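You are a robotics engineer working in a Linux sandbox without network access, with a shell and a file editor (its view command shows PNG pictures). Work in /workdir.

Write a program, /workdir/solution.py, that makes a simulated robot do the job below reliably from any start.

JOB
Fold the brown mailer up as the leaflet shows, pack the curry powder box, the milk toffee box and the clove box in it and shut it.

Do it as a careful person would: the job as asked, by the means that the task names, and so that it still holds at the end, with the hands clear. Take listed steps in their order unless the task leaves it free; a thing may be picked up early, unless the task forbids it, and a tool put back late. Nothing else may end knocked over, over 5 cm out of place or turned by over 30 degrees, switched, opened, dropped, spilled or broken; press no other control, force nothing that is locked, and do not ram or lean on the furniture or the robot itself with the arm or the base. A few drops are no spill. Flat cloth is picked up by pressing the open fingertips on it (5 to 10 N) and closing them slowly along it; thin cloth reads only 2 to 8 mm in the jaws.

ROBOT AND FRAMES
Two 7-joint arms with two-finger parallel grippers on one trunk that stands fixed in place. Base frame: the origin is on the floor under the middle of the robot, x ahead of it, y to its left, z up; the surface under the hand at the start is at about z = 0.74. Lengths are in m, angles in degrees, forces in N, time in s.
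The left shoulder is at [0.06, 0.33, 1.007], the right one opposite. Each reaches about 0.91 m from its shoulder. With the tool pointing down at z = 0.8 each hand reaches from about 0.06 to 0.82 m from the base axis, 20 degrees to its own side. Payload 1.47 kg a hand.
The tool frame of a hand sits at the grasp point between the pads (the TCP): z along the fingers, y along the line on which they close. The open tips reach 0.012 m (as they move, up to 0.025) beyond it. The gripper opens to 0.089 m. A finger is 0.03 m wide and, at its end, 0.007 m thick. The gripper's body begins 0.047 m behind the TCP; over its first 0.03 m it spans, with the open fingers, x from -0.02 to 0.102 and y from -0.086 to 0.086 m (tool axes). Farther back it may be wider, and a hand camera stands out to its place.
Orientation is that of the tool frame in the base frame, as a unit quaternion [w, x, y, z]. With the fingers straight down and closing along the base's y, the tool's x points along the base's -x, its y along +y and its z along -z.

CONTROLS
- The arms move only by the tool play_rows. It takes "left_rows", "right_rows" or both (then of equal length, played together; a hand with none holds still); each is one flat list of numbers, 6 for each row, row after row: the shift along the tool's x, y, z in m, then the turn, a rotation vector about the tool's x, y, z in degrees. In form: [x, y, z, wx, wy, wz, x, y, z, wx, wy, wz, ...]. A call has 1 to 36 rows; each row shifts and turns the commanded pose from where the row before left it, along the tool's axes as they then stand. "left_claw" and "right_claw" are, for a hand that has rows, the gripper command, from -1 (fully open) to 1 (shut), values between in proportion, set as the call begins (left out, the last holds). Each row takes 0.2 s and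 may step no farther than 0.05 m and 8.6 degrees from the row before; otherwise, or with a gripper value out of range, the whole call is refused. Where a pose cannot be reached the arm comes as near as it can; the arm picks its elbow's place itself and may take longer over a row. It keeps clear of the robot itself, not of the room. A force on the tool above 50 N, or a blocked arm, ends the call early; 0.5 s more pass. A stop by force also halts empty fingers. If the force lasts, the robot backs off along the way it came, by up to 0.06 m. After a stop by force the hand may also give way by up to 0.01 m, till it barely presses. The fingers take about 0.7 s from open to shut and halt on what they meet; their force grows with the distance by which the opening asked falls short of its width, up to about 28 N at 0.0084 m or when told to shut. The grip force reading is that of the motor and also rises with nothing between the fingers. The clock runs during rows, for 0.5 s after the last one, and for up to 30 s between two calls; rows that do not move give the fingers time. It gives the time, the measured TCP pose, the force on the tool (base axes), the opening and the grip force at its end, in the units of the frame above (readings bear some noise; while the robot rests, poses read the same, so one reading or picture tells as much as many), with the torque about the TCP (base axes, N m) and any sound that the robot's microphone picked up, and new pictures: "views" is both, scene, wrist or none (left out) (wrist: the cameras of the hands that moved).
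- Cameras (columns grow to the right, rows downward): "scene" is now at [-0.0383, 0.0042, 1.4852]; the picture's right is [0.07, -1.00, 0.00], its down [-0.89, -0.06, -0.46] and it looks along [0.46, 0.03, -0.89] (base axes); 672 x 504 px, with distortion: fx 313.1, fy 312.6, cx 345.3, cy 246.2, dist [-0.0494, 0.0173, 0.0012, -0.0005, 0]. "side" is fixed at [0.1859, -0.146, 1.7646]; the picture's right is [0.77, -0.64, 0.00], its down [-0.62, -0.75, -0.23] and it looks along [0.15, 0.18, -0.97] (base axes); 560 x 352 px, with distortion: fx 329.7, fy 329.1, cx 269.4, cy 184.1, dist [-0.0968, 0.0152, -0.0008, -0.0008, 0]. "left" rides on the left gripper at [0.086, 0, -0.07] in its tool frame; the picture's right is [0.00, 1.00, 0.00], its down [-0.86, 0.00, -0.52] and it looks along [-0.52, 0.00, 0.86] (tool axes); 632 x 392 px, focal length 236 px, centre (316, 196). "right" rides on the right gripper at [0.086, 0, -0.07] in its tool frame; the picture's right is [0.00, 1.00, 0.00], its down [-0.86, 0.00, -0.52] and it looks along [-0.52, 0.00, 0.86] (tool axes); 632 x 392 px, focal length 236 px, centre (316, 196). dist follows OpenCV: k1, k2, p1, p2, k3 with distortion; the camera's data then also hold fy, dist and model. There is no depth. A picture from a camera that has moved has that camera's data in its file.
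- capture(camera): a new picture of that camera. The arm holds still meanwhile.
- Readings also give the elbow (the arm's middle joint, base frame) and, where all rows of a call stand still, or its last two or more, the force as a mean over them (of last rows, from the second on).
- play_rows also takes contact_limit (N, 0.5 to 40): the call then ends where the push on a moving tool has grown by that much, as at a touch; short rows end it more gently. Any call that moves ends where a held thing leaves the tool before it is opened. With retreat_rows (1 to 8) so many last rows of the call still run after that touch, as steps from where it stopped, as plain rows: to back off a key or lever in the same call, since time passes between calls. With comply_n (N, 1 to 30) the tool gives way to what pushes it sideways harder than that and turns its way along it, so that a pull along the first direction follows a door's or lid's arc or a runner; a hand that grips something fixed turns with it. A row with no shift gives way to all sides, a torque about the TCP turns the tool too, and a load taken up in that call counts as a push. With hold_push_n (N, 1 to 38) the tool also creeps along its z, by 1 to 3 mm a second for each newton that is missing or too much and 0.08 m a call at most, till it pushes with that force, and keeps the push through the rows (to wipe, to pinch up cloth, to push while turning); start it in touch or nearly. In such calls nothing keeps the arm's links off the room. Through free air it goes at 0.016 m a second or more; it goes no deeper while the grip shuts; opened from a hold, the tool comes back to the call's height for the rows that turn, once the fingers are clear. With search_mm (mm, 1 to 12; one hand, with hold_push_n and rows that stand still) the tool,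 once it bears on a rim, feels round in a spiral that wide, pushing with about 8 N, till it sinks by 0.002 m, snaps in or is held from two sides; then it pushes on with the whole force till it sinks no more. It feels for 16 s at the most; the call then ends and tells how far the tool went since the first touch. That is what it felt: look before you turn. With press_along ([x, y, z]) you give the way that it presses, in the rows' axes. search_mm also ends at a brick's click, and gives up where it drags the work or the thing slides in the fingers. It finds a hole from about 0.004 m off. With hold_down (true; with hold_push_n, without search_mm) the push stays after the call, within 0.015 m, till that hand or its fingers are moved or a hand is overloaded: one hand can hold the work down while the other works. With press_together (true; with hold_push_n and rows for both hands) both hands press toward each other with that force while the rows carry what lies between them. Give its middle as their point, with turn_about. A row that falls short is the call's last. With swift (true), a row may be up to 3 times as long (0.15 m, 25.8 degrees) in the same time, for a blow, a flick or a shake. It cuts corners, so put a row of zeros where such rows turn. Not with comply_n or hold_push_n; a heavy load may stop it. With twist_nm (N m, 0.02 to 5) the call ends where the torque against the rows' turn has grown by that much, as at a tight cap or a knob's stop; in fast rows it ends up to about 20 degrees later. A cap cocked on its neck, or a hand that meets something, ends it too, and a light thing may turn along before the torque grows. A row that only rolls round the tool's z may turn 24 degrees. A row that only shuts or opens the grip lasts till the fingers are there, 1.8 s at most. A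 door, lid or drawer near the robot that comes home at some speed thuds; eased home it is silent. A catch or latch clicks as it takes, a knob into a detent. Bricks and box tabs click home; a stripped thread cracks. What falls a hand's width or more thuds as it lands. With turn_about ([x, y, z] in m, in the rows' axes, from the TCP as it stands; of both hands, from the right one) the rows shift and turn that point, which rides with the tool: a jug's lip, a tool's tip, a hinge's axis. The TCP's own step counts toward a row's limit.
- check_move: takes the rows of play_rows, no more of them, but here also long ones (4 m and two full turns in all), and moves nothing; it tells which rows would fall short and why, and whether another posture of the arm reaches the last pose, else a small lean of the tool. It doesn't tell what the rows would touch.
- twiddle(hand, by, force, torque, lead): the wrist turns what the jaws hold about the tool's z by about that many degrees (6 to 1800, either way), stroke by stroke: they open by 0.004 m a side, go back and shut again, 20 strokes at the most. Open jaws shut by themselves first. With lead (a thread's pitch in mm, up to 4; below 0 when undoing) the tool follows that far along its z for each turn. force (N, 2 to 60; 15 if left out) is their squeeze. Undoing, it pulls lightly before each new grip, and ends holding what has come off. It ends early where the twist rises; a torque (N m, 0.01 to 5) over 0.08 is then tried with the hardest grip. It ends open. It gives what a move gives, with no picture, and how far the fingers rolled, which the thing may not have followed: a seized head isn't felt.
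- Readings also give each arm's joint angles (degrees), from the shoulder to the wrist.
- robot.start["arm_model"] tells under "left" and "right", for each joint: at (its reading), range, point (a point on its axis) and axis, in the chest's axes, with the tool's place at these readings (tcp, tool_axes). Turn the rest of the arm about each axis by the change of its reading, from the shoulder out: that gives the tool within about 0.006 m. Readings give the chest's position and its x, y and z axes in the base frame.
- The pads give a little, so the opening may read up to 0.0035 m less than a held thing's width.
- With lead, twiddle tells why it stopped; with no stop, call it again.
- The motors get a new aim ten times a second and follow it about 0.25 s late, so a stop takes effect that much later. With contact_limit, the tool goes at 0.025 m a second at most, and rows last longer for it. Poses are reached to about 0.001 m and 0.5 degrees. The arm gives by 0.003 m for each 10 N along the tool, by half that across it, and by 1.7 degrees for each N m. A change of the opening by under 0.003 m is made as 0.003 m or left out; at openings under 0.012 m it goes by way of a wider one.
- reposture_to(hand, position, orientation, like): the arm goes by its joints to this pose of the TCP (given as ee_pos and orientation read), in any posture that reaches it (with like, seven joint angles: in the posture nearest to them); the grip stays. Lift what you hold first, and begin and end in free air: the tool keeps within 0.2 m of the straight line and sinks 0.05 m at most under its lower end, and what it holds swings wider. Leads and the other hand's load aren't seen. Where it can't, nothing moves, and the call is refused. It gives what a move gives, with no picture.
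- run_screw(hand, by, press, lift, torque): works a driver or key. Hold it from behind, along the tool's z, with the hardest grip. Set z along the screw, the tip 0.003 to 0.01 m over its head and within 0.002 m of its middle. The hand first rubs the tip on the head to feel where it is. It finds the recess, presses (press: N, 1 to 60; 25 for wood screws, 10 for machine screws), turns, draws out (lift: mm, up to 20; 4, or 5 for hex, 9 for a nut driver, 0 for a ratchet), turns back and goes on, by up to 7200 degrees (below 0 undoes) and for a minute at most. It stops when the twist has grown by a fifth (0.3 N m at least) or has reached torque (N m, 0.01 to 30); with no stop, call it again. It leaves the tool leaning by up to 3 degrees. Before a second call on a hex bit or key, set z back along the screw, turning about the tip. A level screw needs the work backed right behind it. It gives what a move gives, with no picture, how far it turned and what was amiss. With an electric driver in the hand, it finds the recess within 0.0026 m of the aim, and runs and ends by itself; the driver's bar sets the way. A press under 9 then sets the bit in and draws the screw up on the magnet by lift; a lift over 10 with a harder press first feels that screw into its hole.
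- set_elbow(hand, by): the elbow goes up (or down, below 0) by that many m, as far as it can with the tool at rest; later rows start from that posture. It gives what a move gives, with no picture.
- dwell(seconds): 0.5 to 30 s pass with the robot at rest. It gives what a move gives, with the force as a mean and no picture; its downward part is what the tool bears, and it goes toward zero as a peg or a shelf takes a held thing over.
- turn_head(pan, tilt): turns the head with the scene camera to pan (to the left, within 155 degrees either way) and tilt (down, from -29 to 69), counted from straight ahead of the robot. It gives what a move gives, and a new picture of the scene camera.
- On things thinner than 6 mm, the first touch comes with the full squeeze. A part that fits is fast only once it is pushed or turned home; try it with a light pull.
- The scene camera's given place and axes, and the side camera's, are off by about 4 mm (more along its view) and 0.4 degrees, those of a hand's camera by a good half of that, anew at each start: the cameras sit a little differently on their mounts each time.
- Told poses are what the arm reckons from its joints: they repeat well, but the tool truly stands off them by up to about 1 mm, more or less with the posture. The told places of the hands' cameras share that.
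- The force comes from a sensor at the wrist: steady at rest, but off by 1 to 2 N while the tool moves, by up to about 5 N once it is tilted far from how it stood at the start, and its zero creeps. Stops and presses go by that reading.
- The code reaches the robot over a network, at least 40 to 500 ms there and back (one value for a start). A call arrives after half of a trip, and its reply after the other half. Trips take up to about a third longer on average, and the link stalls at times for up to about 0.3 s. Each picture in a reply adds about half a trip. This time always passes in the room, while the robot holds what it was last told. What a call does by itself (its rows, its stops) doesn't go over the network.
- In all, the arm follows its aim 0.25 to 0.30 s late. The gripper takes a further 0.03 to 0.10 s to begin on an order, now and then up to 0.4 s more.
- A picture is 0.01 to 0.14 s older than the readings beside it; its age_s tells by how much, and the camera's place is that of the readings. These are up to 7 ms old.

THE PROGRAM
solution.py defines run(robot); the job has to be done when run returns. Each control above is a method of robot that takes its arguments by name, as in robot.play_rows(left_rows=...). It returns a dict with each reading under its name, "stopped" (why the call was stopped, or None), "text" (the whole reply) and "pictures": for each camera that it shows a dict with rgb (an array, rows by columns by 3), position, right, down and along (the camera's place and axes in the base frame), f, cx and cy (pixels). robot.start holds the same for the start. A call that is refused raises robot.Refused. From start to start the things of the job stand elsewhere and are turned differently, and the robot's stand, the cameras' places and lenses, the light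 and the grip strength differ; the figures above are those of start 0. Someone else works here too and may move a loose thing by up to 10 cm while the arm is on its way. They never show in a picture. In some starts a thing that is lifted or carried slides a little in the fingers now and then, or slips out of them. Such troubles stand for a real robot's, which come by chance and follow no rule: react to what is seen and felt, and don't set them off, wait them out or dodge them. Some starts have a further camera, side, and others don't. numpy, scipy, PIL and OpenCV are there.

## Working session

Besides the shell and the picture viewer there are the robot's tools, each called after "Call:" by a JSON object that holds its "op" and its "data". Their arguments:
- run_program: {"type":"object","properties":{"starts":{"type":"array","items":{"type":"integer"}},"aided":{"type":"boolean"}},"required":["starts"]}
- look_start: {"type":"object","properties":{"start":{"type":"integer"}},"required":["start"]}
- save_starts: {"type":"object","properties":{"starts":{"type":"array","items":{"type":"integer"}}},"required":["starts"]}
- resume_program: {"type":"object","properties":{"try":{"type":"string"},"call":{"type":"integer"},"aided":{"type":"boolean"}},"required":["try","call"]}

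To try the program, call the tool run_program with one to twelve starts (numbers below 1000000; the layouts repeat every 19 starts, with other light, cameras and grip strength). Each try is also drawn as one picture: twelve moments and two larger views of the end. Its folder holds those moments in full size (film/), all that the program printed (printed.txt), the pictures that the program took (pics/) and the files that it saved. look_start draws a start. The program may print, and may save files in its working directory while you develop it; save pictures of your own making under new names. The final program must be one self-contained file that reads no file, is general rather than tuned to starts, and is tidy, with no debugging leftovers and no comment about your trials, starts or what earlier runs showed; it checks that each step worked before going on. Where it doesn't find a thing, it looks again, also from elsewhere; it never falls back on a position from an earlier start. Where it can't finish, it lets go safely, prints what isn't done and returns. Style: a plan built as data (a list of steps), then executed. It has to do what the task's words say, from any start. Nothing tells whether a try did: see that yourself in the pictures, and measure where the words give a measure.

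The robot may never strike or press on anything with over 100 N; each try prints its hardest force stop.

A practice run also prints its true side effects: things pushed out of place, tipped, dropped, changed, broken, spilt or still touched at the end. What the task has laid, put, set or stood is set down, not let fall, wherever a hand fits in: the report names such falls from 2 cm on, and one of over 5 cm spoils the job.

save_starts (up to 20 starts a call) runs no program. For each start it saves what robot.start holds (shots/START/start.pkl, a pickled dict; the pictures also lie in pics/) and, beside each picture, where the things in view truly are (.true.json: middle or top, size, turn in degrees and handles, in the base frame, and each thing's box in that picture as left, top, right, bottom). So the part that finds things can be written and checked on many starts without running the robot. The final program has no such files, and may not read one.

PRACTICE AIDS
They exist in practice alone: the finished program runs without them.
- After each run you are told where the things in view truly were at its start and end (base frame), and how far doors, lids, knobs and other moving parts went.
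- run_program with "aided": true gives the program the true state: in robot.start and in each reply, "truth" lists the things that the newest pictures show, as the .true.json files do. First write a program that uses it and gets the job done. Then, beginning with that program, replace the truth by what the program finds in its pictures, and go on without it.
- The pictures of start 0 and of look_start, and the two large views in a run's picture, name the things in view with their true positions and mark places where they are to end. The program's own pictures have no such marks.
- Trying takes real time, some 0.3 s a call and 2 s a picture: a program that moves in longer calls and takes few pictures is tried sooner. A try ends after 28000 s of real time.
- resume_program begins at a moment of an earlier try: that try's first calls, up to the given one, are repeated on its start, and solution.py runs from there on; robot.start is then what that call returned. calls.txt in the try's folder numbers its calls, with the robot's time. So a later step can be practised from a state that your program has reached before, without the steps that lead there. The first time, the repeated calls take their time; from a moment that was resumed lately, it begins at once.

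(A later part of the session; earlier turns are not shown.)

```bash
cd /workdir && cat src/g_shut.py src/h_check.py src/i_plan.py
```

```text
# ---------------------------------------------------------------- packing and shutting

# Balls (x, y, z, radius) in tool axes, from between the tips, that fill the half-open hand above its fingers.
HAND_BALLS = np.array([(0, -56, -64, 22), (0, 56, -64, 22), (0, -36, -90, 34), (0, 36, -90, 34), (-44, 0, -126, 24),
                       (86, 0, -96, 30), (45, 0, -105, 20), (0, 0, -140, 50), (0, 0, -200, 45)])
# How a box is taken: the hand's azimuth, its offset along the box toward the camera's side, and the opening.
Grasp = namedtuple("Grasp", "azimuth offset gap")
BOX_LEAN = 16


def box_size(box):
    return np.array([*(2 * np.max(box.panels["box"].outline, 0)), box.thickness])


def over_box(job, box, hold, z):
    return Stance(job.right, Frame(*box.frame.origin, hold.azimuth), 0, (BOX_LEAN, 0),
                  gap=box_size(box)[1])(hold.offset, 0, z)


def choose_grasp(job, name):
    """The grasp that keeps the fingers clear of the other boxes and the hand clear of the mailer."""
    box, card = job.boxes[name], job.mailer.rim_points(slice(None), 0)

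    def cost(hold):
        pose = over_box(job, box, hold, 9)
        axes = attitude(*pose[3:])
        tips = pose[:3] + finger_reach(hold.gap) * axes[:, 2]
        balls = tips + HAND_BALLS[:, :3] @ axes.T
        fingers = tips + [(x, side * (hold.gap / 2 + y), 0) for x in range(-18, 19, 6) for y in (0, 11)
                          for side in (-1, 1)] @ axes.T
        rooms = [np.min(np.linalg.norm(card[:, None] - balls, axis=2) - HAND_BALLS[:, 3]) - 8]
        rooms += [np.max(abs(other.frame.from_base(fingers)[:, :2]) - box_size(other)[:2] / 2, 1).min()
                  for other in job.boxes.values() if other is not box]
        return (np.sum(np.maximum(7 - np.array(rooms), 0) ** 2) + 0.3 * abs(hold.offset)
                + (box_size(box)[1] - hold.gap) + abs(hold.azimuth - 120) / 30)

    azimuths = wrapped(box.frame.yaw, 180) + np.array([-180, 0, 180])
    return min((Grasp(azimuth, offset, box_size(box)[1] + slack) for azimuth in azimuths if -90 < azimuth < 200
                for offset in range(-18, 25, 6) for slack in (20, 14, 9)), key=cost)


def pick_up(job, name):
    """Come down over a box, looking at it on the way, and shut the fingers on it."""
    hand = job.right
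    job.seek_box(name)
    hold = choose_grasp(job, name)
    hand.go(Stance(hand, job.frame, hold.azimuth - job.frame.yaw)(-20, -250, 200), exact=False)
    for _ in range(4):
        box = job.boxes[name]
        hand.go(over_box(job, box, hold, 160), gap=88.9)
        job.update_boxes(job.view(hand))
        hand.go(over_box(job, job.boxes[name], hold, 60), gap=hold.gap)
        box, seen = job.boxes[name], find_box(name, job.view(hand), job.mailer, box.frame.origin, 150)
        if seen is None:
            job.perch(hand, over_box(job, box, hold, 200))
            job.seek_box(name)
        else:
            job.boxes[name] = seen
        planned, hold = hold, choose_grasp(job, name)
        if seen and np.linalg.norm(seen.place[:2] - box.place[:2]) < 12 and abs(planned.azimuth - hold.azimuth) < 20:
            break
    else:
        raise Snag(f"the {name} does not stay in sight")
    box = job.boxes[name]
    hand.go(over_box(job, box, hold, 36), gap=hold.gap, step=15, rest=1)
    hand.go(over_box(job, box, hold, 9), step=5, guard=4)
    grasp(hand, box_size(box)[1] - 4, box_size(box)[1] + 3)
    return box, hold


def pack(job, name, v):
    """Set a box into the tray lengthwise from front to back, and push it aside to v."""
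    hand, inner = job.right, np.clip(v, -36, 36)
    job.perch(job.left)
    box, hold = pick_up(job, name)
    length, width, _ = box_size(box)
    middle = np.clip(hold.offset, length / 2 - 40, 48 - length / 2)

    def put(across, z, azimuth=180, u=middle - hold.offset):
        return Stance(hand, job.frame, azimuth, about_z(azimuth)[:2, 0] * BOX_LEAN, gap=width)(u, across, z)

    def set_down():
        hand.go(hand.shifted(job.frame, 0, 0, 5 - hand.tip(job.frame)[2]), step=3, touch=2, carrying=True, exact=False)
        hand.release(width + 6)

    del job.boxes[name]
    taken, beside = hold.azimuth - job.frame.yaw, job.frame.from_base(box.frame.origin)
    way = [over_box(job, box, hold, 40), put(min(beside[1], -250), 40, taken, beside[0]),
           put(-250 - 65 * (taken < 150), 40, taken, -20), put(-250 - 65 * (taken < 150), 40, u=-20), put(-200, 84)]
    hand.go(way[0], step=15, carrying=True)
    hand.go(*way[1:], step=25, carrying=True)
    try:
        job.locate(job.left)
        hand.go(put(-200, 84), put(inner, 84), step=25, carrying=True)
        hand.go(put(inner, 20), step=5, guard=4, carrying=True)
    except Snag:
        if hand.opening() > width - 6:
            hand.go(hand.shifted(job.frame, 0, 0, 90 - hand.tip(job.frame)[2]), *reversed(way), step=20, carrying=True)
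            set_down()
        raise
    set_down()
    hand.go(put(inner, 50), step=15)
    if v != inner:
        behind = np.sign(v) * (width / 2 + 13)
        hand.go(put(inner - 1.2 * behind, 45), gap=0, rest=2)
        hand.go(put(inner - 1.2 * behind, 13), step=5, guard=4)
        hand.go(put(v - behind, 13), step=4)
        hand.go(put(v - 1.2 * behind, 13), put(0, 50), step=15)
    job.perch(hand, put(0, 130))


def fold_wing(job, side):
    """Fold a wing of the lid in, while the other hand steadies the lid by its flap."""
    holder, hand = job.hands[-side], job.hands[side]
    job.look(holder)
    job.perch(hand)
    clamp = Stance(holder, job.frame, -90)
    holder.go(clamp(-20, 150 * holder.side, 260), clamp(52, 35 * holder.side, 260), gap=50)
    holder.go(clamp(52, 35 * holder.side, 195), step=10)
    grasp(holder, 1, 6, clamp(56, 35 * holder.side, 195))
    holder.bear_down(5, rest=6)
    job.confirm(hand)
    stance = Stance(hand, job.frame, -180 * side, (0, 55 * side))
    corners = FINGER @ attitude(-180 * side, 0, 55 * side).T

    def against(angle, away=0):
        along, normal = np.array([-sin(angle), side * cos(angle), 0]), np.array([cos(angle), side * sin(angle), 0])
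        corner = np.array([np.interp(angle, [60, 120], [-15, 15]), -4 * side, 0])
        out = np.interp(angle, [0, 60, 90, 105], [30, 36, 40, 38])
        return stance(*[56, 84.4 * side, 128] + along * (out - corner @ along)
                      + normal * (1.5 + away - (corners @ normal).min()))

    hand.go(stance(0, 200 * side, 190, lean=(0, 30 * side)), stance(85, 180 * side, 160))
    hand.go(against(0, 12), step=10)
    hand.go(*map(against, (0, 15, 30, 45, 60, 75, 90, 105, 120, 135, 146)), step=6, rest=2)
    job.arms.dwell(5)
    hand.go(*map(against, (135, 120, 105, 90)), against(75, 8), step=8)
    job.perch(hand, hand.shifted(job.frame, -10, 60 * side, 40))
    holder.release(40)
    holder.rise(65)
    job.perch(holder)


def lid_point(lid, along, out):
    """The point (u, z) that lies out from the lid's middle plane, when it has turned this far from upright."""
    return np.array([57 - along * sin(lid) + out * cos(lid), 62.4 + along * cos(lid) + out * sin(lid)])


def flap_point(lid, flap, along, out):
    return lid_point(lid, 109.6, 0) + lid_point(lid + flap, along, out) - lid_point(0, 0, 0)


def fold_flap(job):
    """Kink the flap at its crease, then press it well past square."""
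    holder, hand = job.right, job.left
    job.look(holder)
    job.perch(hand)
    grip_side_wall(job, RIGHT, -30, 24, -14)
    holder.bear_down(15, rest=10)
    job.confirm(hand)

    def clamp(angle, along):
        u, z = flap_point(0, angle, along, 0)
        return Stance(hand, job.frame, -90, (-angle, 0))(u, 45, z)

    def press(angle, along=54, above=0):
        u, z = flap_point(2, angle, along, 1.5)
        return Stance(hand, job.frame, -180, (0, 10), (0 if along == 54 else -15, 6.5, 0))(u, 35, z + above)

    hand.go(Stance(hand, job.frame, -90)(-20, 150, 270), clamp(0, 100), gap=50)
    hand.go(clamp(0, 22.5), step=10)
    grasp(hand, 1, 6)
    hand.go(*(clamp(angle, 22.5) for angle in (10, 20, 30, 40, 50)), turn=5, rest=3)
    job.arms.dwell(3)
    hand.go(clamp(40, 22.5), clamp(27, 22.5), turn=5)
    hand.go(gap=30, rest=3)
    hand.resync()
    hand.go(clamp(27, 90), step=15)
    hand.go(press(25, above=50), gap=0)
    hand.go(press(25, above=3), step=15)
    hand.go(*map(press, (35, 50, 60, 70, 80, 90)), press(100, 40), press(110, 40), step=5, rest=2)
    job.arms.dwell(4)
    hand.go(press(95, 40), press(80), press(65), press(60, above=50), step=8)
    job.perch(hand)
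    let_go_of_wall(job, holder)
    job.perch(holder)


def shut_lid(job):
    """The right hand turns the lid down while the left keeps the flap bent, so that it goes inside the front wall."""
    left, right = job.left, job.right
    job.look(right)
    job.look(left)
    on_lid = Stance(right, job.frame, 0, (12, -20), (-15, 6.5, 0))
    on_flap = Stance(left, job.frame, -180, (-8, 20), (-15, 6.5, 0))

    def lid(angle, along=60, away=0):
        u, z = lid_point(angle, along, away - 1.5)
        return on_lid(u, 0, z)

    def flap(lid_angle, angle, away=0):
        u, z = flap_point(lid_angle, angle, 37, 1.5 + away)
        return on_flap(u, 0, z)

    start, bent = job.mailer.state["lid"] + 2, job.mailer.state["flap"]
    right.go(on_lid(0, -170, 240, lean=(0, 0)), on_lid(110, -60, 240), gap=0)
    right.go(lid(start, 110, 25), lid(start, 60, 25), step=20)
    right.go(lid(start, 60, 6), step=8)
    left.go(on_flap(-40, 150, 230, lean=(0, 0)), flap(start, bent, 30), gap=0, step=25)
    left.go(flap(start, bent, 8), step=8)
    left.go(*(flap(start, angle) for angle in np.linspace(bent, 94, 4)), step=5, rest=2)
    for angles in np.array_split(np.linspace(start, 68, 13)[1:], 4):
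        job.arms.play({left: [flap(angle, np.interp(angle, [25, 54, 62, 68], [95, 112, 112, 108])) for angle in angles],
                       right: [lid(angle, away=np.interp(angle, [25, 50], [4, 0])) for angle in angles]}, step=5, rest=2)
    left.go(flap(68, 100), flap(68, 100, 14), step=5, rest=2)
    job.perch(left, on_flap(-85, 10, 130), on_flap(-40, 130, 200, lean=(0, 10)))
    right.go(lid(72), lid(78, 62), lid(84, 70), lid(88, 80), step=4, rest=2)
    right.push(12, [0, 0, -1], rest=15)
    job.arms.dwell(5)
    right.go(right.shifted(job.frame, 0, 0, 14), step=2, rest=2)
    right.rise(120)
    job.perch(right)


# ---------------------------------------------------------------- checks

def survey_made(job):
    return job.table is not None


def angles_from(name, usual):
    return [{name: angle} for angle in (usual, *range(0, 96, 5))]


def wall_stands(job, name, usual, least):
    job.note({name: usual})
    job.gauge([job.look(job.right, doubtful=[name])], angles_from(name, usual))
    return job.mailer.state[name] >= least


def ears_in(job, side):
    hand = job.hands[side]
    ears = [f"{hand.name} {end} ear" for end in ("back", "front")]
    job.note(dict.fromkeys(ears, 80))
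    job.gauge([job.look(hand, doubtful=ears)], angles_from("back wall", job.mailer.state["back wall"]))
    hand.go(Stance(hand, job.frame, -90 * side)(0, 156 * side, 150), gap=88.9, rest=1)
    view = job.view(hand)
    job.perch(hand)
    for ear in ears:
        job.gauge([view], angles_from(ear, 80))
    return all(job.mailer.state[ear] >= EAR_IN for ear in ears)


def side_wall_locked(job, side):
    """A side wall stays upright only when its tabs are in the floor."""
    hand = job.hands[side]
    parts = [f"{hand.name} {part}" for part in ("wall", "ridge", "lining")]
    choices = [(90, 90, 90)] + [(wall, *curl) for wall in range(0, 76, 5) for curl in ((0, 0), (40, 15), (50, 55))]
    job.note(dict.fromkeys(parts, 90))
    job.gauge([job.look(hand, doubtful=parts)], [dict(zip(parts, angles)) for angles in choices])
    if job.mailer.state[parts[0]] < 90:
        return False
    job.note({f"{hand.name} back ear": 90, f"{hand.name} front ear": 90, "front wall": 89, "back wall": 89})
    return True


def box_inside(job, name):
    hand = job.right
    job.look(hand)
    hand.go(Stance(hand, job.frame, 180)(0, -150, 200), Stance(hand, job.frame, 180, (-16, 0))(5, 0, 170), gap=88.9)
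    view = job.view(hand)
    job.perch(hand)
    spots = job.frame.to_base([(u, v, 20) for u in range(-54, 55, 2) for v in range(-86, 87, 2)])
    area = 4 * sample(box_colour(name, view, job.mailer).astype(np.float32), view.project(spots)).sum()
    if area > 500:
        job.packed.append(name)
    return name in job.packed


def lid_part_folded(job, name, usual, least):
    job.note({name: usual})
    views = [job.look(hand, HIGH, doubtful=[name]) for hand in job.hands.values()]
    job.gauge(views, angles_from(name, usual))
    return job.mailer.state[name] >= least


def lid_shut(job):
    views = [job.look(hand, HIGH, doubtful=["lid"]) for hand in job.hands.values()]
    ajar = [{"lid": lid, "flap": flap} for lid in range(0, 84, 4) for flap in (60, 75)]
    job.gauge(views, [dict.fromkeys(job.mailer.family(["lid"]), 90)] + ajar)
    return job.mailer.state["lid"] == 90
# ---------------------------------------------------------------- the plan

def on_right(zones):
    return [Zone(zone.u, (-zone.v[1], -zone.v[0]), zone.height) for zone in zones]


EAR_ZONES = [Zone((-110, 110), (92, 205), 3), Zone((-130, 125), (92, 245), 35), Zone((-170, 155), (92, 272), 65),
             Zone((-110, 150), (250, 298), 100)]
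WALL_ZONES = [Zone((-42, 42), (220, 265), 3), Zone((-82, 82), (200, 280), 35), Zone((-60, 60), (220, 345), 65),
              Zone((-50, 50), (345, 382), 100)]
WING_ZONES = [Zone((-90, 125), (96, 260), 100), Zone((0, 145), (260, 355), 150)]
LEFT_GRIP = [(-10, 92, 250)]
BACK_WALL_ROOM = Needs(75, [Zone((281, 320), (-75, 5), 3), Zone((250, 335), (-115, 45), 35),
                            Zone((281, 365), (-100, 30), 100), Zone((-75, 55), (-250, -224), 35),
                            Zone((-32, 12), (-300, -250), 35)], [(-20, 150, 170)])
EAR_ROOM = Needs(90, EAR_ZONES + on_right(EAR_ZONES), [(-87, 125, 202), (-87, 155, 195)])
LEFT_WALL_ROOM = Needs(90, WALL_ZONES + [Zone((120, 225), (-200, -20), 150)], LEFT_GRIP + [(0, 160, 235)])
RIGHT_WALL_ROOM = Needs(90, on_right(WALL_ZONES), LEFT_GRIP)
PACKING_ROOM = Needs(90, [Zone((-100, 150), (-170, -92), 3)], LEFT_GRIP)
LID_ROOM = Needs(90, WING_ZONES + on_right(WING_ZONES) + [Zone((57, 230), (-100, 20), 150)], LEFT_GRIP + [(-65, 0, 235)])

# The room that a step needs is made first; `act` and `check` are a function with its arguments after the job.
Step = namedtuple("Step", "name room act check")
PLAN = [
    Step("find the blank and the boxes", None, (survey,), (survey_made,)),
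    Step("raise the front wall", None, (raise_front_wall,), (wall_stands, "front wall", 84, 65)),
    Step("raise the back wall", BACK_WALL_ROOM, (raise_back_wall,), (wall_stands, "back wall", 78, 65)),
    Step("fold the right ears in", EAR_ROOM, (fold_ears, RIGHT), (ears_in, RIGHT)),
    Step("fold the left ears in", EAR_ROOM, (fold_ears, LEFT), (ears_in, LEFT)),
    Step("fold and lock the left wall", LEFT_WALL_ROOM, (fold_left_wall,), (side_wall_locked, LEFT)),
    Step("fold and lock the right wall", RIGHT_WALL_ROOM, (fold_right_wall,), (side_wall_locked, RIGHT)),
    *(Step(f"pack the {name}", PACKING_ROOM, (pack, name, v), (box_inside, name))
      for name, v in zip(BOXES, (54, -54, 0))),
    Step("fold the left wing in", LID_ROOM, (fold_wing, LEFT), (lid_part_folded, "left wing", 85, 75)),
    Step("fold the right wing in", LID_ROOM, (fold_wing, RIGHT), (lid_part_folded, "right wing", 85, 75)),
    Step("fold the flap", LID_ROOM, (fold_flap,), (lid_part_folded, "flap", 64, 50)),
    Step("shut the lid", LID_ROOM, (shut_lid,), (lid_shut,)),
]
TRIES = 3


def attempt(job, what, function, *arguments):
    """Gives what the function gives; after a snag it frees the hands and gives None."""
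    troubles = (Snag, job.robot.Refused)
    try:
        return function(job, *arguments)
    except troubles as trouble:
        print(f"{what}: {trouble}")
    for _ in range(TRIES):
        try:
            return job.let_go()
        except troubles as trouble:
            print(f"letting go: {trouble}")


def carry_out(job, step):
    for _ in range(TRIES):
        if step.room:
            attempt(job, f"making room to {step.name}", make_room, step.room)
        attempt(job, step.name, *step.act)
        if attempt(job, f"checking after: {step.name}", *step.check):
            return True
    return False


def run(robot):
    job = Job(robot)
    for index, step in enumerate(PLAN):
        if not carry_out(job, step):
            print("Not done:", "; ".join(later.name for later in PLAN[index:]))
            return
    print("The mailer is folded, packed and shut.")
```

```bash
cd /workdir && cat src/b_vision.py; cat dev/hook.py dev/drive.py; cat tools/b.sh tools/r.sh tools/sum.sh; cat tools/simarm.py
```

```text
# ---------------------------------------------------------------- vision

def ramp(values, low, high):
    return np.clip((values - low) / (high - low), 0, 1)


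def level_grid(middle, span, cell):
    """Points a cell apart that reach span from the middle along x and y."""
    size = int(span / cell)
    return middle + cell * np.moveaxis(np.mgrid[-size:size + 1, -size:size + 1, 0:1][..., 0], 0, -1)


def sample(image, pixels, outside=0.0):
    return ndimage.map_coordinates(image, [pixels[..., 1], pixels[..., 0]], order=1, cval=outside)


class Camera:
    """What is learnt of one camera: how it sits on its mount, and the table's colour in its pictures."""

    def __init__(self):
        self.mount, self.table = np.zeros(6), None


class View:
    """One picture. Its colours are logarithms, taken relative to the table's colour."""

    def __init__(self, picture, camera, around):
        self.camera, self.lens = camera, picture
        self.place = 1000 * np.array(picture["position"], float)
        self.axes = np.array([picture[key] for key in ("right", "down", "along")], float)
        rgb = picture["rgb"].astype(np.float32)
        self.shape = rgb.shape[:2]
        red, green, blue = np.moveaxis(np.log(cv2.GaussianBlur(rgb, (0, 0), 0.9) + 4), 2, 0)
        colours = np.array([red - blue, green - (red + blue) / 2, (red + green + blue) / 3])
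        camera.table = self.table_colour(colours, around)
        self.warmth, self.green, self.light = colours - camera.table[:, None, None]
        self.balanced = cv2.GaussianBlur(rgb, (0, 0), 0.6) + 4
        self.balanced /= np.exp([camera.table[0] / 2, camera.table[1], -camera.table[0] / 2])
        self.lit = ramp(self.light, -1.35, -1.1)
        self.card = (ramp(self.warmth, 0.18, 0.36) * ramp(self.warmth, 0.95, 0.75)
                     * ramp(abs(self.green), 0.14, 0.08) * self.lit)

    def table_colour(self, colours, around):
        spots = level_grid(around + [100, 0, 0], 280, 6).reshape(-1, 3)
        found = np.array([sample(plane, self.project(spots), np.nan) for plane in colours]).T
        found = found[np.isfinite(found[:, 0])]
        colour = self.camera.table
        if colour is None:
            found = found[found[:, 2] > np.median(found[:, 2]) - 0.4]
            colour = np.percentile(found[:, :2], 20, 0)
        for width in (0.12, 0.08, 0.05):
            alike = found[(abs(found[:, 0] - colour[0]) < width) & (found[:, 2] > np.median(found[:, 2]) - 0.4)]
            if len(alike) > 100:
                colour = np.median(alike, 0)
        if len(colour) < 3:
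            raise Snag("no table is in view")
        return colour

    def project(self, points, mount=None):
        mount = self.camera.mount if mount is None else mount
        turn = Rotation.from_rotvec(mount[3:], degrees=True).as_matrix()
        local = ((points - self.place) @ self.axes.T - mount[:3]) @ turn
        depth = np.maximum(local[..., 2], 5)
        x, y = local[..., 0] / depth, local[..., 1] / depth
        if self.lens.get("dist") is not None:
            k1, k2, p1, p2, k3 = self.lens["dist"]
            r2 = np.minimum(x * x + y * y, 3)
            gain = 1 + r2 * (k1 + r2 * (k2 + r2 * k3))
            x, y = (x * gain + 2 * p1 * x * y + p2 * (r2 + 2 * x * x),
                    y * gain + 2 * p2 * x * y + p1 * (r2 + 2 * y * y))
        return np.stack([self.lens["f"] * x + self.lens["cx"],
                         self.lens.get("fy", self.lens["f"]) * y + self.lens["cy"]], -1)

    def shows(self, body):
        pixels = self.project(np.concatenate(list(body.corners().values())))
        return np.all((pixels > 0) & (pixels < self.shape[::-1]))

    def silhouette(self, body, leave_out=()):
        mask = np.zeros(self.shape, np.float32)
        for name, corners in body.corners().items():
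            if name not in leave_out:
                pixels = np.clip(self.project(corners), -4000, 4000)
                cv2.fillConvexPoly(mask, cv2.convexHull(np.round(16 * pixels).astype(np.int32)), 1, shift=4)
        return mask

    def contour(self, body, leave_out=()):
        """The rim points that bound the body in this picture: which, on which face, where, and their normals."""
        wanted = [index for index, name in enumerate(body.panels) if name not in leave_out]
        mask, every = self.silhouette(body), np.flatnonzero(np.isin(body.rim[:, 0], wanted))
        under, top = (self.project(body.rim_points(every, face)) for face in (-0.5, 0.5))
        along = self.project(body.rim_points(every, 0.5, ahead=1)) - top
        size = np.linalg.norm(along, axis=1)
        normal = np.column_stack([along[:, 1], -along[:, 0]]) / np.maximum(size, 1e-9)[:, None]
        every, under, top, size = (np.concatenate([part, part]) for part in (every, under, top, size))
        normal = np.concatenate([normal, -normal])
        on_top = np.sum((top - under) * normal, 1) > 0
        pixels = np.where(on_top[:, None], top, under)
        keep = (size > 0.15) & np.all((pixels > 6) & (pixels < np.array(self.shape[::-1]) - 7), 1)
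        for out in (2, 4):
            keep &= sample(mask, pixels + out * normal) < 0.3
        return every[keep], on_top[keep] - 0.5, pixels[keep], normal[keep]

    def edges(self, colour, contrast, pixels, normal, reach):
        """How far along each normal the colour ends, and whether it does so within reach."""
        steps = np.arange(-reach - 2.5, reach + 2.6, 0.5)
        line = pixels[:, None] + steps[:, None] * normal[:, None]
        inside, lit, level = (sample(image, line) for image in (colour, self.lit, contrast))
        fall = (level[:, :-2] - level[:, 2:])[:, 3:-3]
        ends = (inside[:, :-10] - inside[:, 10:] > 0.45) & (lit[:, 10:] > 0.5)
        ends &= (fall[:, 1:-1] >= fall[:, :-2]) & (fall[:, 1:-1] >= fall[:, 2:])
        score = ends * fall[:, 1:-1] / (1 + (steps[5:-5] / reach) ** 2)
        row, best = np.arange(len(pixels)), score.argmax(1)
        before, peak, after = (fall[row, best + k] for k in range(3))
        fine = 0.25 * (after - before) / np.maximum(2 * peak - before - after, 1e-6)
        return steps[5:-5][best] + np.clip(fine, -0.25, 0.25), score[row, best] > 0

    def card_colour(self):
        return self.card, self.balanced[..., 0] - self.balanced[..., 2]


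Fit = namedtuple("Fit", "body support doubt")


def fit(body, views, spread, colour=View.card_colour, camera=None, slack=1.2, leave_out=()):
    """Pull the body's outline on to the edges in the views.

    spread names the parts of the state that may change, and by about how much. Where a camera is
    given, its mount is fitted too. Gives the body, the share of its outline that the pictures bear
    out, and the doubt left in each part.
    """
    keys, count = list(spread), len(spread)
    scale = np.array(list(spread.values()) + ([3, 3, 3, 0.3, 0.3, 0.3] if camera else []), float)
    start = np.array([body.state[key] for key in keys] + ([0] * 6 if camera else []), float)
    values = start.copy()
    colours = [colour(view) for view in views]

    def posed(trial):
        return body.changed(dict(zip(keys, trial))), trial[count:] if camera else None

    for reach in slack * np.array([8, 5, 3.5, 2.5, 1.7, 1.7]) // 0.5 * 0.5:
        slopes, misses, expected = [], [], 0
        current = posed(values)[0]
        for view, (inside, contrast) in zip(views, colours):
            picks, face, pixels, normal = view.contour(current, leave_out)
            if not len(picks):
                continue
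            miss, found = view.edges(inside, contrast, pixels, normal, reach)
            expected += np.sum(sample(view.lit, pixels + 3 * normal) > 0.5)
            columns = []
            for nudge in 0.05 * np.eye(len(values)):
                trial, mount = posed(values + nudge)
                shift = view.project(trial.rim_points(picks, face), mount) - pixels
                columns.append(np.sum(shift * normal, 1) / 0.05)
            slopes.append(np.array(columns).T[found])
            misses.append(miss[found])
        if sum(map(len, misses)) < 12:
            return Fit(body, 0.0, dict(spread))
        slopes, misses, step = np.concatenate(slopes), np.concatenate(misses), np.zeros(len(values))
        for width in np.array([1, 0.6, 0.3, 0.3]) * reach:
            weight = 0.5 / (1 + ((misses - slopes @ step) / width) ** 2) ** 2
            sureness = slopes.T @ (weight[:, None] * slopes) + np.diag(scale ** -2)
            step = np.linalg.solve(sureness, slopes.T @ (weight * misses) + (start - values) / scale ** 2)
        values = values + step
        if camera:
            camera.mount = values[count:]
    support = np.sum(abs(misses - slopes @ step) < slack) / max(expected, 1)
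    return Fit(posed(values)[0], support, dict(zip(keys, np.sqrt(np.diag(np.linalg.inv(sureness))))))


def search(body, view, middle, span, yaws):
    """The place within span of middle where the mailer's silhouette covers card, with none around it."""
    cell, half = 4, 320
    near, wide = level_grid(middle, half, cell), level_grid(middle, half + span, cell)
    ground = sample(view.card, view.project(wide))
    tall, best = body.above(80), (-1, body)
    for yaw in yaws:
        trial = body.changed({"x": middle[0], "y": middle[1], "yaw": yaw})
        low, whole = (sample(view.silhouette(trial, names), view.project(near)) for names in (tall, ()))
        ring = cv2.dilate(low, np.ones((11, 11))) * (1 - cv2.dilate(whole, np.ones((3, 3))))
        score = cv2.matchTemplate(ground, low / max(low.sum(), 1) - ring / max(ring.sum(), 1), cv2.TM_CCORR)
        spot = np.unravel_index(score.argmax(), score.shape)
        x, y = wide[spot][:2] + half
        if score[spot] > best[0]:
            best = (score[spot], trial.changed({"x": x, "y": y}))
    return best


# A box's size, the way its colour points (from warm to green), and how far it does where pale and where full.
Kind = namedtuple("Kind", "length width height hue pale full")
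BOXES = {
    "curry powder box": Kind(85, 40, 20, 14, 0.27, 0.8),
    "milk toffee box": Kind(80, 42, 18, -44, 0.17, 0.33),
    "clove box": Kind(72, 36, 18, 70, 0.09, 0.25),
}


def box_colour(name, view, mailer):
    """The pixels of a box's colour: the full ones, and pale ones that join them outside the mailer."""
    kind = BOXES[name]
    along = view.warmth * cos(kind.hue) + view.green * sin(kind.hue)
    across = view.green * cos(kind.hue) - view.warmth * sin(kind.hue)
    alike = (abs(across) < 0.07 + 0.14 * along) & (view.light > -1.6)
    full = ndimage.binary_opening(alike & (along > kind.full), np.ones((2, 2)))
    outside = cv2.dilate(view.silhouette(mailer), np.ones((5, 5))) == 0
    return ndimage.binary_propagation(full, mask=full | alike & (along > kind.pale) & outside)


def find_box(name, view, mailer, middle, span):
    """The box of this name within span of middle (a point on what it lies on), or None."""
    kind, cell, tinted = BOXES[name], 2, box_colour(name, view, mailer)
    labels, _ = ndimage.label(cv2.dilate(tinted.astype(np.uint8), np.ones((3, 3))))
    blobs = np.zeros(view.shape, np.float32)
    for index in np.flatnonzero(np.bincount(labels[tinted], minlength=1) > 25):
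        pixels = np.argwhere(tinted & (labels == index))[:, ::-1].astype(np.int32)
        cv2.fillConvexPoly(blobs, cv2.convexHull(pixels), 1)
    blobs = cv2.GaussianBlur(blobs, (0, 0), 0.8)
    grid = level_grid(middle + [0, 0, kind.height / 2], span, cell)
    labels, count = ndimage.label(sample(blobs, view.project(grid)) > 0.5)
    outline = mirrored([(-kind.length / 2, kind.width / 2), (kind.length / 2, kind.width / 2)])
    box, best = Body({"box": Panel(None, (0, 0), 0, outline)}, kind.height, middle[2]), Fit(None, 0.5, {})
    for index in range(1, count + 1):
        (x, y), sides, yaw = cv2.minAreaRect(grid[labels == index][:, :2].astype(np.float32))
        if abs(max(sides) - kind.length - 10) < 30 and abs(min(sides) - kind.width - 10) < 30:
            guess = box.changed({"x": x, "y": y, "yaw": yaw + 90 * (sides[0] < sides[1])})
            found = fit(guess, [view], {"x": 15, "y": 15, "yaw": 20}, lambda _: (blobs, blobs), slack=2.5)
            if view.shows(found.body):
                best = max(best, found, key=lambda trial: trial.support)
    return best.body




# ---- dev hook
import pickle, sys, time
np.set_printoptions(suppress=True,linewidth=200,precision=1)
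LOG=open('log.txt','w')
def log(*a): LOG.write(' '.join(map(str,a))+'\n'); LOG.flush()
SHORT={'back wall':'B','front wall':'F','lid':'Lid','tuck flap':'T'}
def short(n):
    n=n.replace('brown mailer ','')
    if n in SHORT: return SHORT[n]
    w=n.split(); return w[0][0]+{'back ear':'BE','front ear':'FE','outer wall':'O','inner wall':'I','wall top':'Top','lid wing':'W'}[' '.join(w[1:])]
def true_pose(T):
    m=T['brown mailer']; O=np.array(m['centre'][:2])*1000; yaw=m['yaw']+90
    K={'left outer wall':(0,95.8),'right outer wall':(0,-95.8),'back wall':(56.5,0),'front wall':(-56.5,0)}
    a=[(0,0)]; q=[O]
    for k,v in K.items():
        if 'brown mailer '+k in T: a.append(v); q.append(np.array(T['brown mailer '+k]['pivot'][:2])*1000)
    a=np.array(a)@[1,1j]; q=np.array(q)@[1,1j]
    if len(a)>2:
        w=np.degrees(np.angle(np.sum((q-q.mean())*np.conj(a-a.mean())))); yaw=(yaw+w)/2
        o=np.mean(q-a*np.exp(1j*np.radians(yaw))); O=o.real,o.imag
    return np.array([*O,yaw])
xyz=lambda b:np.array([b.state[k] for k in('x','y','yaw')])
class Spy:
    def __init__(s,r,n=0): s.r=r; s.start=r.start; s.Refused=r.Refused; s.n=n; s.truth={t['name']:t for t in r.start.get('truth',[])}; s.job=None; s.track=[]
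    def __getattr__(s,name):
        def call(**k):
            rep=getattr(s.r,name)(**k); s.n+=1
            if rep.get('truth'): s.truth={t['name']:t for t in rep['truth']}
            f=sys._getframe(1); who=[]
            while f and len(who)<2:
                if f.f_code.co_name not in('play','go','push','call','bear_down','rise','dwell','spied','release'): who.append(f'{f.f_code.co_name}')
                f=f.f_back
            if name in('play_rows','dwell') and s.job and k.get('seconds',1):
                A=s.job.arms; old=A.reply; A.reply=rep; fr=s.job.mailer.frame; txt=''
                for h in A.hands.values():
                    if h.name+'_rows' in k or name=='dwell' and np.linalg.norm(h.force(fr))<15 and h.tip(fr)[2]<190:
                        e=h.measured()-h.aim; txt+=f" {h.name[0]}{h.tip(fr)} F{h.force(fr)}"
                        if h.name+'_claw' in k: txt+=f' g{h.opening():.1f}'
                        J=np.array(rep[h.name+'_joint angles'])
                        if not rep['stopped'] and 'hold_push_n' not in k and (np.linalg.norm(e[:3])>7 or np.linalg.norm(e[3:])>2.5) and name!='dwell' and sys._getframe(4).f_code.co_name not in('rise','release'): txt+=f" ERR{np.round(e).astype(int)} J{np.round(J).astype(int)}"
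                        s.track.append((s.n,who[0],h.name,h.measured(),h.opening(),J,np.array(rep[h.name+'_elbow']),xyz(s.job.mailer)))
                    elif np.linalg.norm(h.force(fr))>6: txt+=f" ({h.force(fr)[2]:.0f})"
                A.reply=old; st=rep['stopped']
                log(s.n,who[0],' '.join(txt.replace('[ ','[').split()).replace('[ ','['),('TOUCH' if 'as much as' in st else 'HELD' if 'held thing' in st else 'STOP '+st[:90]) if st else '',rep.get('heard') or '')
            for c,p in (rep.get('pictures') or {}).items():
                pickle.dump(dict(p={k:v for k,v in p.items() if k!='rgb'},truth=s.truth,who=who,state=s.job.mailer.state if s.job else None),open(f'cap_{s.n:03d}_{c}.pkl','wb'))
            return rep
        return call
    def angles(s): return ' '.join(f"{short(n)}={t['now']+0:.0f}" for n,t in sorted(s.truth.items()) if 'now' in t and 'mailer' in n and abs(t['now'])>1)
    def error(s,b): return xyz(b)-true_pose(s.truth) if 'brown mailer' in s.truth else None
import base64, zlib, traceback
RESUME=None; UNTIL=99
#RESUME_HERE
_locate=Job.locate; _fitted=Job.fitted; _best=Table.best_place; _gauge=Job.gauge; _paths=Arms.paths; _choose=choose_grasp
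def print(*a): log('!!',*[str(x)[:170] for x in a], '@',SPY.n, ' '.join(f'{f.name}:{f.lineno}' for f in traceback.extract_tb(sys.exc_info()[2])[1:5]))
def fitted(self,*a):
    f=_fitted(self,*a); self.lastfit=f; return f
Job.fitted=fitted
def spied(self,hand,doubtful=()):
    try: r=_locate(self,hand,doubtful)
    finally:
        f=self.lastfit; log('   >>',self.robot.n,hand.name[0],f.body.place,'err',self.robot.error(f.body),'sup %.2f'%f.support,np.array([f.doubt[k] for k in('x','y','yaw')]),self.robot.angles())
    return r
Job.locate=spied
def gauge(self,views,choices):
    _gauge(self,views,choices); log('   GAUGE',{k:self.mailer.state[k] for k in choices[0]},self.robot.angles())
Job.gauge=gauge
def best(self,now,needs,fp,boxes):
    g=_best(self,now,needs,fp,boxes); p=np.array([now if g is None else g]); br=self.box_room(boxes)
    log('   PLACE',now,'->',g,'crowding',self.crowding(p,fp,br),self.crowding(p,needs.zones,br),'depth',self.depth(p)); return g
Table.best_place=best
def choose_grasp(job,name):
    h=_choose(job,name); t=job.robot.truth.get(name); b=job.boxes[name]
    log('   GRASP',name,np.array(h),b.place,'err',t and np.array([*(b.place[:2]-1000*np.array(t['centre'][:2])),wrapped(b.place[2]-t['yaw'],180)])); return h
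def paths(goals,*a):
    r=_paths(goals,*a)
    for h,p in r.items(): SPY.rows.append((SPY.step,SPY.n,h.name,np.array(p),max(h.gap,h.opening()),xyz(SPY.job.mailer)))
    return r
Arms.paths=staticmethod(paths)
def snapshot(job):
    t=job.table and dict(job.table.__dict__,grid=job.table.grid[[0,-1]][:,[0,-1]].mean((0,1)),room={k:np.packbits(v<0) for k,v in job.table.room.items()})
    return dict(state=job.mailer.state,table=t,boxes={k:(b.state,box_size(b)) for k,b in job.boxes.items()},packed=job.packed,head=job.head.__dict__,hands={s:(h.camera.__dict__,h.aim,h.gap) for s,h in job.hands.items()})
def restore(job,d):
    job.mailer.state=d['state']; job.packed=d['packed']; job.head.__dict__=d['head']
    if d['table']:
        T=job.table=Table.__new__(Table); T.__dict__=d['table']; T.grid=level_grid(T.grid,600,T.CELL); n=len(T.grid)
        T.room={k:T.distances(np.unpackbits(v)[:n*n].reshape(n,n)>0) for k,v in T.room.items()}
    for k,(st,q) in d['boxes'].items():
        b=Body({"box":Panel(None,(0,0),0,mirrored([(-q[0]/2,q[1]/2),(q[0]/2,q[1]/2)]))},q[2],0); b.state=st; job.boxes[k]=b
    for s,(c,aim,gap) in d['hands'].items(): h=job.hands[s]; h.camera.__dict__=c; h.aim=aim; h.gap=gap; h.resync()
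def run(robot):
    global SPY
    SPY=robot=Spy(robot); job=Job(robot); robot.job=job; robot.rows=[]; first=0
    if RESUME:
        d=pickle.loads(zlib.decompress(base64.b64decode(RESUME))); restore(job,d); first=d['step']; robot.n=d['n']
    try:
        for i,step in list(enumerate(PLAN))[first:UNTIL]:
            open(f'state_{i:02d}.z','wb').write(zlib.compress(pickle.dumps(snapshot(job)|dict(step=i,n=robot.n)))); robot.step=i
            log('==',i,step.name,'n',robot.n,'t %.0f'%job.arms.reply['t'])
            if not carry_out(job,step): log('== GAVE UP',robot.angles()); break
        else: log('== END',robot.angles())
    except Exception as e:
        log('== FAILED',traceback.format_exc()[-700:]); robot.capture(camera='scene'); log(robot.angles())
    pickle.dump(robot.track,open('track.pkl','wb')); pickle.dump(robot.rows,open('rows.pkl','wb'))
cd /workdir; cat src/*.py "$@" > solution.py; python3 -m py_compile solution.py
# usage: r.sh run start step [until] : build solution.py that resumes at this step of that run
cd /workdir; python3 - "$@" <<'PY'
import sys,glob,base64,zlib,pickle,os,re
run=[r for r in glob.glob(f'runs/{int(sys.argv[1]):03d}_*') if re.search(r'start%s(\D|$)'%sys.argv[2],r)][0]; z=open(f'{run}/state_{int(sys.argv[3]):02d}.z','rb').read()
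src=''.join(open(f).read() for f in sorted(glob.glob('src/*.py'))+['dev/hook.py','dev/drive.py'])
until=sys.argv[4] if len(sys.argv)>4 else '99'
src=src.replace('#RESUME_HERE',f"RESUME='{base64.b64encode(z).decode()}'; UNTIL={until}")
open('solution.py','w').write(src); compile(src,'s','exec')
print('try',os.path.basename(run),'call',pickle.loads(zlib.decompress(z))['n'],len(z))
PY
# usage: sum.sh runnumber [width] : short report of each start of a run
cd /workdir; for R in runs/$(printf %03d $1)_*; do echo "#### $R"; grep -h "^==\|ERR\|STOP\|Snag\|Error\|^!!" $R/log.txt | grep -v "^== [0-9]" | cut -c1-${2:-170}; grep "^== [0-9]" $R/log.txt | tail -1; tail -n 1 $R/log.txt | cut -c1-200; done
"""Runs the steps' moves through a model of the arms (least joint motion), for many places of the mailer."""
import sys,os,pickle,zlib; os.chdir('/workdir'); sys.path.insert(0,'tools')
import kin
exec(open('tools/caps.py').read())
S=pickle.load(open('shots/9/start.pkl','rb'))
def nearest(A,pose,like,q0=None):
    best=None
    for seed in (np.array(like,float),)+(() if q0 is None else (q0,)):
        q=A.ik(seed,pose,it=25)
        for _ in range(25): nv=A.null(q); q=A.ik(q+nv*np.clip(nv@(like-q),-10,10)*.7,pose,it=2)
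        if np.linalg.norm(A.fk(q)[0]*1000-pose[:3])<3 and (best is None or np.linalg.norm(q-like)<np.linalg.norm(best-like)): best=q
    return best
def topose(p,R):
    up=-R[:,2]; lean=up[:2]/max(np.hypot(*up[:2]),1e-9)*np.degrees(np.arccos(np.clip(up[2],-1,1))); L=attitude(0,*lean).T@R
    return np.array([*p*1000,np.degrees(np.arctan2(-L[1,0],L[0,0])),*lean])
class Mock:
    class Refused(Exception): pass
    def __init__(s): s.start=dict(S); s.r=dict(S); s.rec=[]; s.q={h:np.array(S[h+'_joint angles'],float) for h in('left','right')}; s.rep=0
    def set(s,h,q,pose):
        s.q[h]=q; s.r=dict(s.r); s.r[h+'_joint angles']=q; s.r[h+'_ee_pos']=pose[:3]/1000; s.r[h+'_orientation']=np.roll(Rotation.from_matrix(attitude(*pose[3:])).as_quat(),1); s.r[h+'_elbow']=kin.ARM[h].fk(q)[3][3]
    def play_rows(s,**k):
        r=s.r=dict(s.r); r['stopped']=None; f=sys._getframe(1)
        while f.f_code.co_name in('call','play','go','push','bear_down','rise','release'): f=f.f_back
        for h in('left','right'):
            if h+'_rows' not in k: continue
            A=kin.ARM[h]; q=s.q[h]; p=np.array(r[h+'_ee_pos']); R=Rotation.from_quat(np.roll(r[h+'_orientation'],-1))
            for row in np.reshape(k[h+'_rows'],(-1,6)):
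                if not row.any(): continue
                p=p+R.apply(row[:3]); R=R*Rotation.from_rotvec(row[3:],degrees=True); pose=topose(p,R.as_matrix()); q0=q
                q=A.ik(q,pose,it=2,damp=.01); P,Q,_,pts=A.fk(q); err=np.linalg.norm(P-p)*1000
                if err>.5: q=A.ik(q,pose,it=6,damp=.01); P,Q,_,pts=A.fk(q); err=np.linalg.norm(P-p)*1000
                s.rec.append((f.f_code.co_name,f.f_lineno,h,q,err,abs(q-q0).max(),pts[3],pts[5]))
            s.q[h]=r[h+'_joint angles']=q; r[h+'_ee_pos']=p; r[h+'_orientation']=np.roll(R.as_quat(),1); r[h+'_elbow']=A.fk(q)[3][3]
            if h+'_claw' in k: r[h+'_finger_gap']=np.interp(k[h+'_claw'],[-1,0,.6,1],[88.9,44.5,17.5,0])/1000
        if k.get('contact_limit',9)<=3: r['stopped']='as much as'
        return r
    def dwell(s,**k): return s.r
    def pose(s,h): return topose(np.array(s.r[h+'_ee_pos']),Rotation.from_quat(np.roll(s.r[h+'_orientation'],-1)).as_matrix())
    def set_elbow(s,hand,by):
        A=kin.ARM[hand]; q=s.q[hand]; pose=s.pose(hand); z=A.fk(q)[3][3][2]; goal=z+by
        for _ in range(60):
            nv=A.null(q); c=[A.ik(q+k*3*nv,pose,it=1) for k in(-1,1)]; e=[abs(A.fk(x)[3][3][2]-goal) for x in c]
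            if min(e)>=abs(A.fk(q)[3][3][2]-goal)-2e-4: break
            q=c[int(np.argmin(e))]
        s.set(hand,q,pose); return s.r
    def reposture_to(s,hand,position,orientation,like):
        pose=topose(np.array(position),Rotation.from_quat(np.roll(orientation,-1)).as_matrix()); s.set(hand,nearest(kin.ARM[hand],pose,np.array(like,float),s.q[hand]),pose); s.rep+=1; return s.r
def grasp(hand,least,most,*poses):
    hand.go(*poses,gap=0,rest=5); hand.arms.reply[hand.name+'_finger_gap']=(least+most)/2000
Job.locate=lambda s,h,d=():(None,0); Job.view=lambda s,h:None; Job.gauge=lambda s,v,c:s.note(c[0]); Job.update_boxes=lambda s,v:list(BOXES)
FOLDS={1:{},2:{'front wall':84},3:{'front wall':84,'back wall':84}}
def sim(place,steps,likes=None):
    robot=Mock(); job=Job(robot); job.mailer=job.mailer.moved(place).changed(FOLDS.get(steps[0],FOLDS[3])); out={}
    if steps[0]>6: job.note({f'{s} {p}':90 for s in('left','right') for p in('wall','ridge','lining')})
    if steps[0]>12: job.note({'flap':64})
    for hand in job.hands.values():
        pose=job.perch_pose(hand); like=np.array((likes or {}).get(hand.name,EASY_JOINTS),float); robot.set(hand.name,nearest(kin.ARM[hand.name],pose,like),pose); job.arms.reply=robot.r; hand.aim=pose; hand.gap=0
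    for i in steps:
        robot.rec=[]; PLAN[i].act[0](job,*PLAN[i].act[1:])
        if i<7 or i>9: PLAN[i].check[0](job,*PLAN[i].check[1:])
        out[i]=robot.rec
    return out
def verdict(rec,h):
    R=[r for r in rec if r[2]==h]
    if not R: return '.'
    Q=np.array([r[3] for r in R]); err=np.array([r[4] for r in R]); lim=kin.ARM[h].lim; m=np.minimum(Q-lim[:,0],lim[:,1]-Q); m[:,3]=np.minimum(Q[:,3]-5,165-Q[:,3])+8
    t=''
    if err.max()>3: r=R[err.argmax()]; t+=f'E{err.max():.0f}@{r[1]} '
    for j in np.flatnonzero(m.min(0)<8): k=m[:,j].argmin(); t+=f'J{j+1}={Q[k,j]:.0f}@{R[k][1]} '
    if Q[:,5].min()<10: t+=f'w{Q[:,5].min():.0f}@{R[Q[:,5].argmin()][1]}'
    return t.strip() or '.'
if __name__=='__main__':
    for i in map(int,sys.argv[1].split(',')):
        print('==',i,PLAN[i].name)
        for y in(110,170,230,280):
            print(y,' | '.join((lambda r:verdict(r,'left')+' / '+verdict(r,'right'))(sim((x,y,0),[i])[i]) for x in(310,350,390,430)))
```

```bash
cd /workdir && cat dev/x4.py; cat tools/caps.py; cat tools/tray.py; cat tools/sub.py; cat tools/kin.py | head -60; ls runs | tail -30
```

```text
UNTIL=3; TRIES=1
_lift=lift_edge
def lift_edge(lever,y,length,force,angles):
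    if length<100: return _lift(lever,y,length,force,angles)
    m=[t for t in SPY.start['truth'] if t['name']=='brown mailer'][0]['centre']
    V={337:'A',341:'A',331:'C',327:'C',310:'D',395:'D',438:'E',424:'E'}; v=V[min(V,key=lambda k:abs(k-1000*m[0]))]
    SPY.capture(camera='scene'); log('VAR',v,SPY.angles())
    for before,angle in zip(angles,angles[1:]):
        x,z=lever.tip()[::2]+outer_face(0,length,angle)-outer_face(0,length,before)
        if v=='D': lever.hand.go(lever(x,y,z),step=4,rest=2,exact=False)
        else: lever.hand.push({'A':3.5,'C':np.interp(angle,[14,30],[3,4.5]),'E':3.5}[v],lever.inward,lever(x,y,z),step=8 if v=='E' else 2.9)
        SPY.capture(camera='scene'); t=lever.tip(); B=SPY.truth.get('brown mailer back wall',{}).get('now'); log('VAR',v,round(angle),t,lever.force(),SPY.angles())
import sys,pickle,glob,os; sys.path.insert(0,'tools')
from mont import mont
exec(''.join(open(f).read() for f in sorted(glob.glob('src/*.py'))))
H=open('dev/hook.py').read(); exec(H[H.index('SHORT='):H.index('class Spy')])
np.set_printoptions(suppress=True,precision=1,linewidth=200)
def caps(run):
    run=sorted(glob.glob(f'runs/{run}*'))[0]; out=[]
    P=sorted(glob.glob(run+'/pics/*.png')); C=sorted(glob.glob(run+'/cap_*.pkl'))
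    for cam in('left','right','scene'):
        p=[f for f in P if f.endswith(cam+'.png')]; c=[f for f in C if f.endswith(cam+'.pkl')]
        import json
        pos=[np.array(json.load(open(f[:-3]+'json'))['position']) for f in p]; k=0
        for g in c:
            d=pickle.load(open(g,'rb'))
            while k<len(p) and (np.linalg.norm(pos[k]-d['p']['position'])>.0005 or '/000_' in p[k]): k+=1
            if k>=len(p): break
            d['p']['rgb']=cv2.imread(p[k])[...,::-1].copy(); d['cam']=cam; d['n']=int(g.split('cap_')[1][:3]); d['file']=p[k]; out.append(d); k+=1
    return sorted(out,key=lambda d:d['n'])
def rect(view,rgb,fr,u0,u1,v0,v1,s,z=2.9):
    U,V=np.meshgrid(np.arange(u1,u0,-s),np.arange(v1,v0,-s),indexing='ij')
    q=view.project(fr.to_base(np.stack([U,V,U*0+z],-1))).astype(np.float32)
    return cv2.remap(rgb[...,::-1].copy(),q[...,0],q[...,1],cv2.INTER_CUBIC)
def overlay(view,rgb,body,sc=2,colour=None):
    im=cv2.resize(rgb[...,::-1].copy(),None,fx=sc,fy=sc,interpolation=cv2.INTER_CUBIC)
    _,_,px,n=view.contour(body)
    if not len(px): return im
    miss,ok=view.edges(*(colour or View.card_colour)(view),px,n,2)
    for p,m,o in zip(px,miss,ok): cv2.circle(im,tuple(np.round((p+.5)*sc-.5).astype(int)),1,(0,255,0) if o and abs(m)<1.2 else (0,0,255),-1)
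    return im
exec(open('tools/caps.py').read())
import zlib
def tray_views(runs):
    for run in runs:
        full=sorted(glob.glob(f'runs/{run}*'))[0]; d=pickle.loads(zlib.decompress(open(full+'/state_02.z','rb').read()))
        for c in caps(run):
            if 'box_inside' in c['who']:
                cam=Camera(); cam.__dict__=dict(d['hands'][RIGHT][0]); m=Body(mailer_panels(),CARD,740); m.state=c['state']
                yield run,c,View(c['p'],cam,m.frame.origin),m
def sub(f,*pairs):
    s=open('/workdir/src/'+f).read()
    for a,b in zip(pairs[::2],pairs[1::2]):
        assert s.count(a)==1,(f,a,s.count(a)); s=s.replace(a,b)
    open('/workdir/src/'+f,'w').write(s)
def cut(f,a,b,new=''):
    s=open('/workdir/src/'+f).read(); assert s.count(a)==1,(a,s.count(a)); i=s.index(a); j=s.index(b,i+1) if b else len(s)
    open('/workdir/src/'+f,'w').write(s[:i]+new+s[j:])
import pickle,numpy as np
from scipy.spatial.transform import Rotation as Rot
S0=pickle.load(open('/workdir/shots/9/start.pkl','rb'))
def attitude(az,lu,lv): return Rot.from_rotvec([-lv,lu,0],degrees=True).as_matrix()@Rot.from_euler('z',az,degrees=True).as_matrix()@np.diag([1.,-1,-1])
def rot(a,t):
    K=np.array([[0,-a[2],a[1]],[a[2],0,-a[0]],[-a[1],a[0],0]]); return np.eye(3)+np.sin(t)*K+(1-np.cos(t))*K@K
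class Arm:
    def __init__(s,h):
        m=S0['arm_model'][h]; s.at=np.array(m['at'],float); s.P=np.array(m['point'])+[0,0,1.007]; s.A=np.array(m['axis'],float); s.A/=np.linalg.norm(s.A,axis=1)[:,None]
        s.tcp=np.array(m['tcp'])+[0,0,1.007]; R=np.array(m['tool_axes']).T; u,_,v=np.linalg.svd(R); s.R=u@v; s.lim=np.array(m['range'])
    def fk(s,q):
        R=np.eye(3); t=np.zeros(3); A=np.zeros((7,3)); P=np.zeros((7,3))
        for i in range(7):
            A[i]=R@s.A[i]; P[i]=R@s.P[i]+t; Q=rot(s.A[i],np.radians(q[i]-s.at[i])); t=t+R@(s.P[i]-Q@s.P[i]); R=R@Q
        p=R@s.tcp+t
        return p,R@s.R,np.vstack([np.cross(A,p-P).T,A.T]),P
    def ik(s,q,pose,W=np.ones(7),it=4,damp=1e-3):
        g=pose[:3]/1000; G=attitude(*pose[3:]); q=q.copy()
        for _ in range(it):
            p,R,J,_=s.fk(q); e=np.r_[g-p,Rot.from_matrix(G@R.T).as_rotvec()]
            d=W*(J.T@np.linalg.solve((J*W)@J.T+damp**2*np.eye(6),e)); q=np.clip(q+np.degrees(d)/max(1,abs(d).max()/.4),*s.lim.T)
        return q
    def null(s,q): return np.linalg.svd(s.fk(q)[2])[2][-1]
ARM={h:Arm(h) for h in('left','right')}
050_start4
050_start7
050_start9
051_start1
051_start13
051_start14
051_start2
051_start3
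051_start4
051_start7
051_start9
052_start2
053_start1
053_start12
053_start13
053_start14
053_start2
053_start3
053_start4
053_start7
053_start8
053_start9
054_start1
054_start12
054_start13
054_start2
054_start3
054_start4
054_start8
054_start9
```

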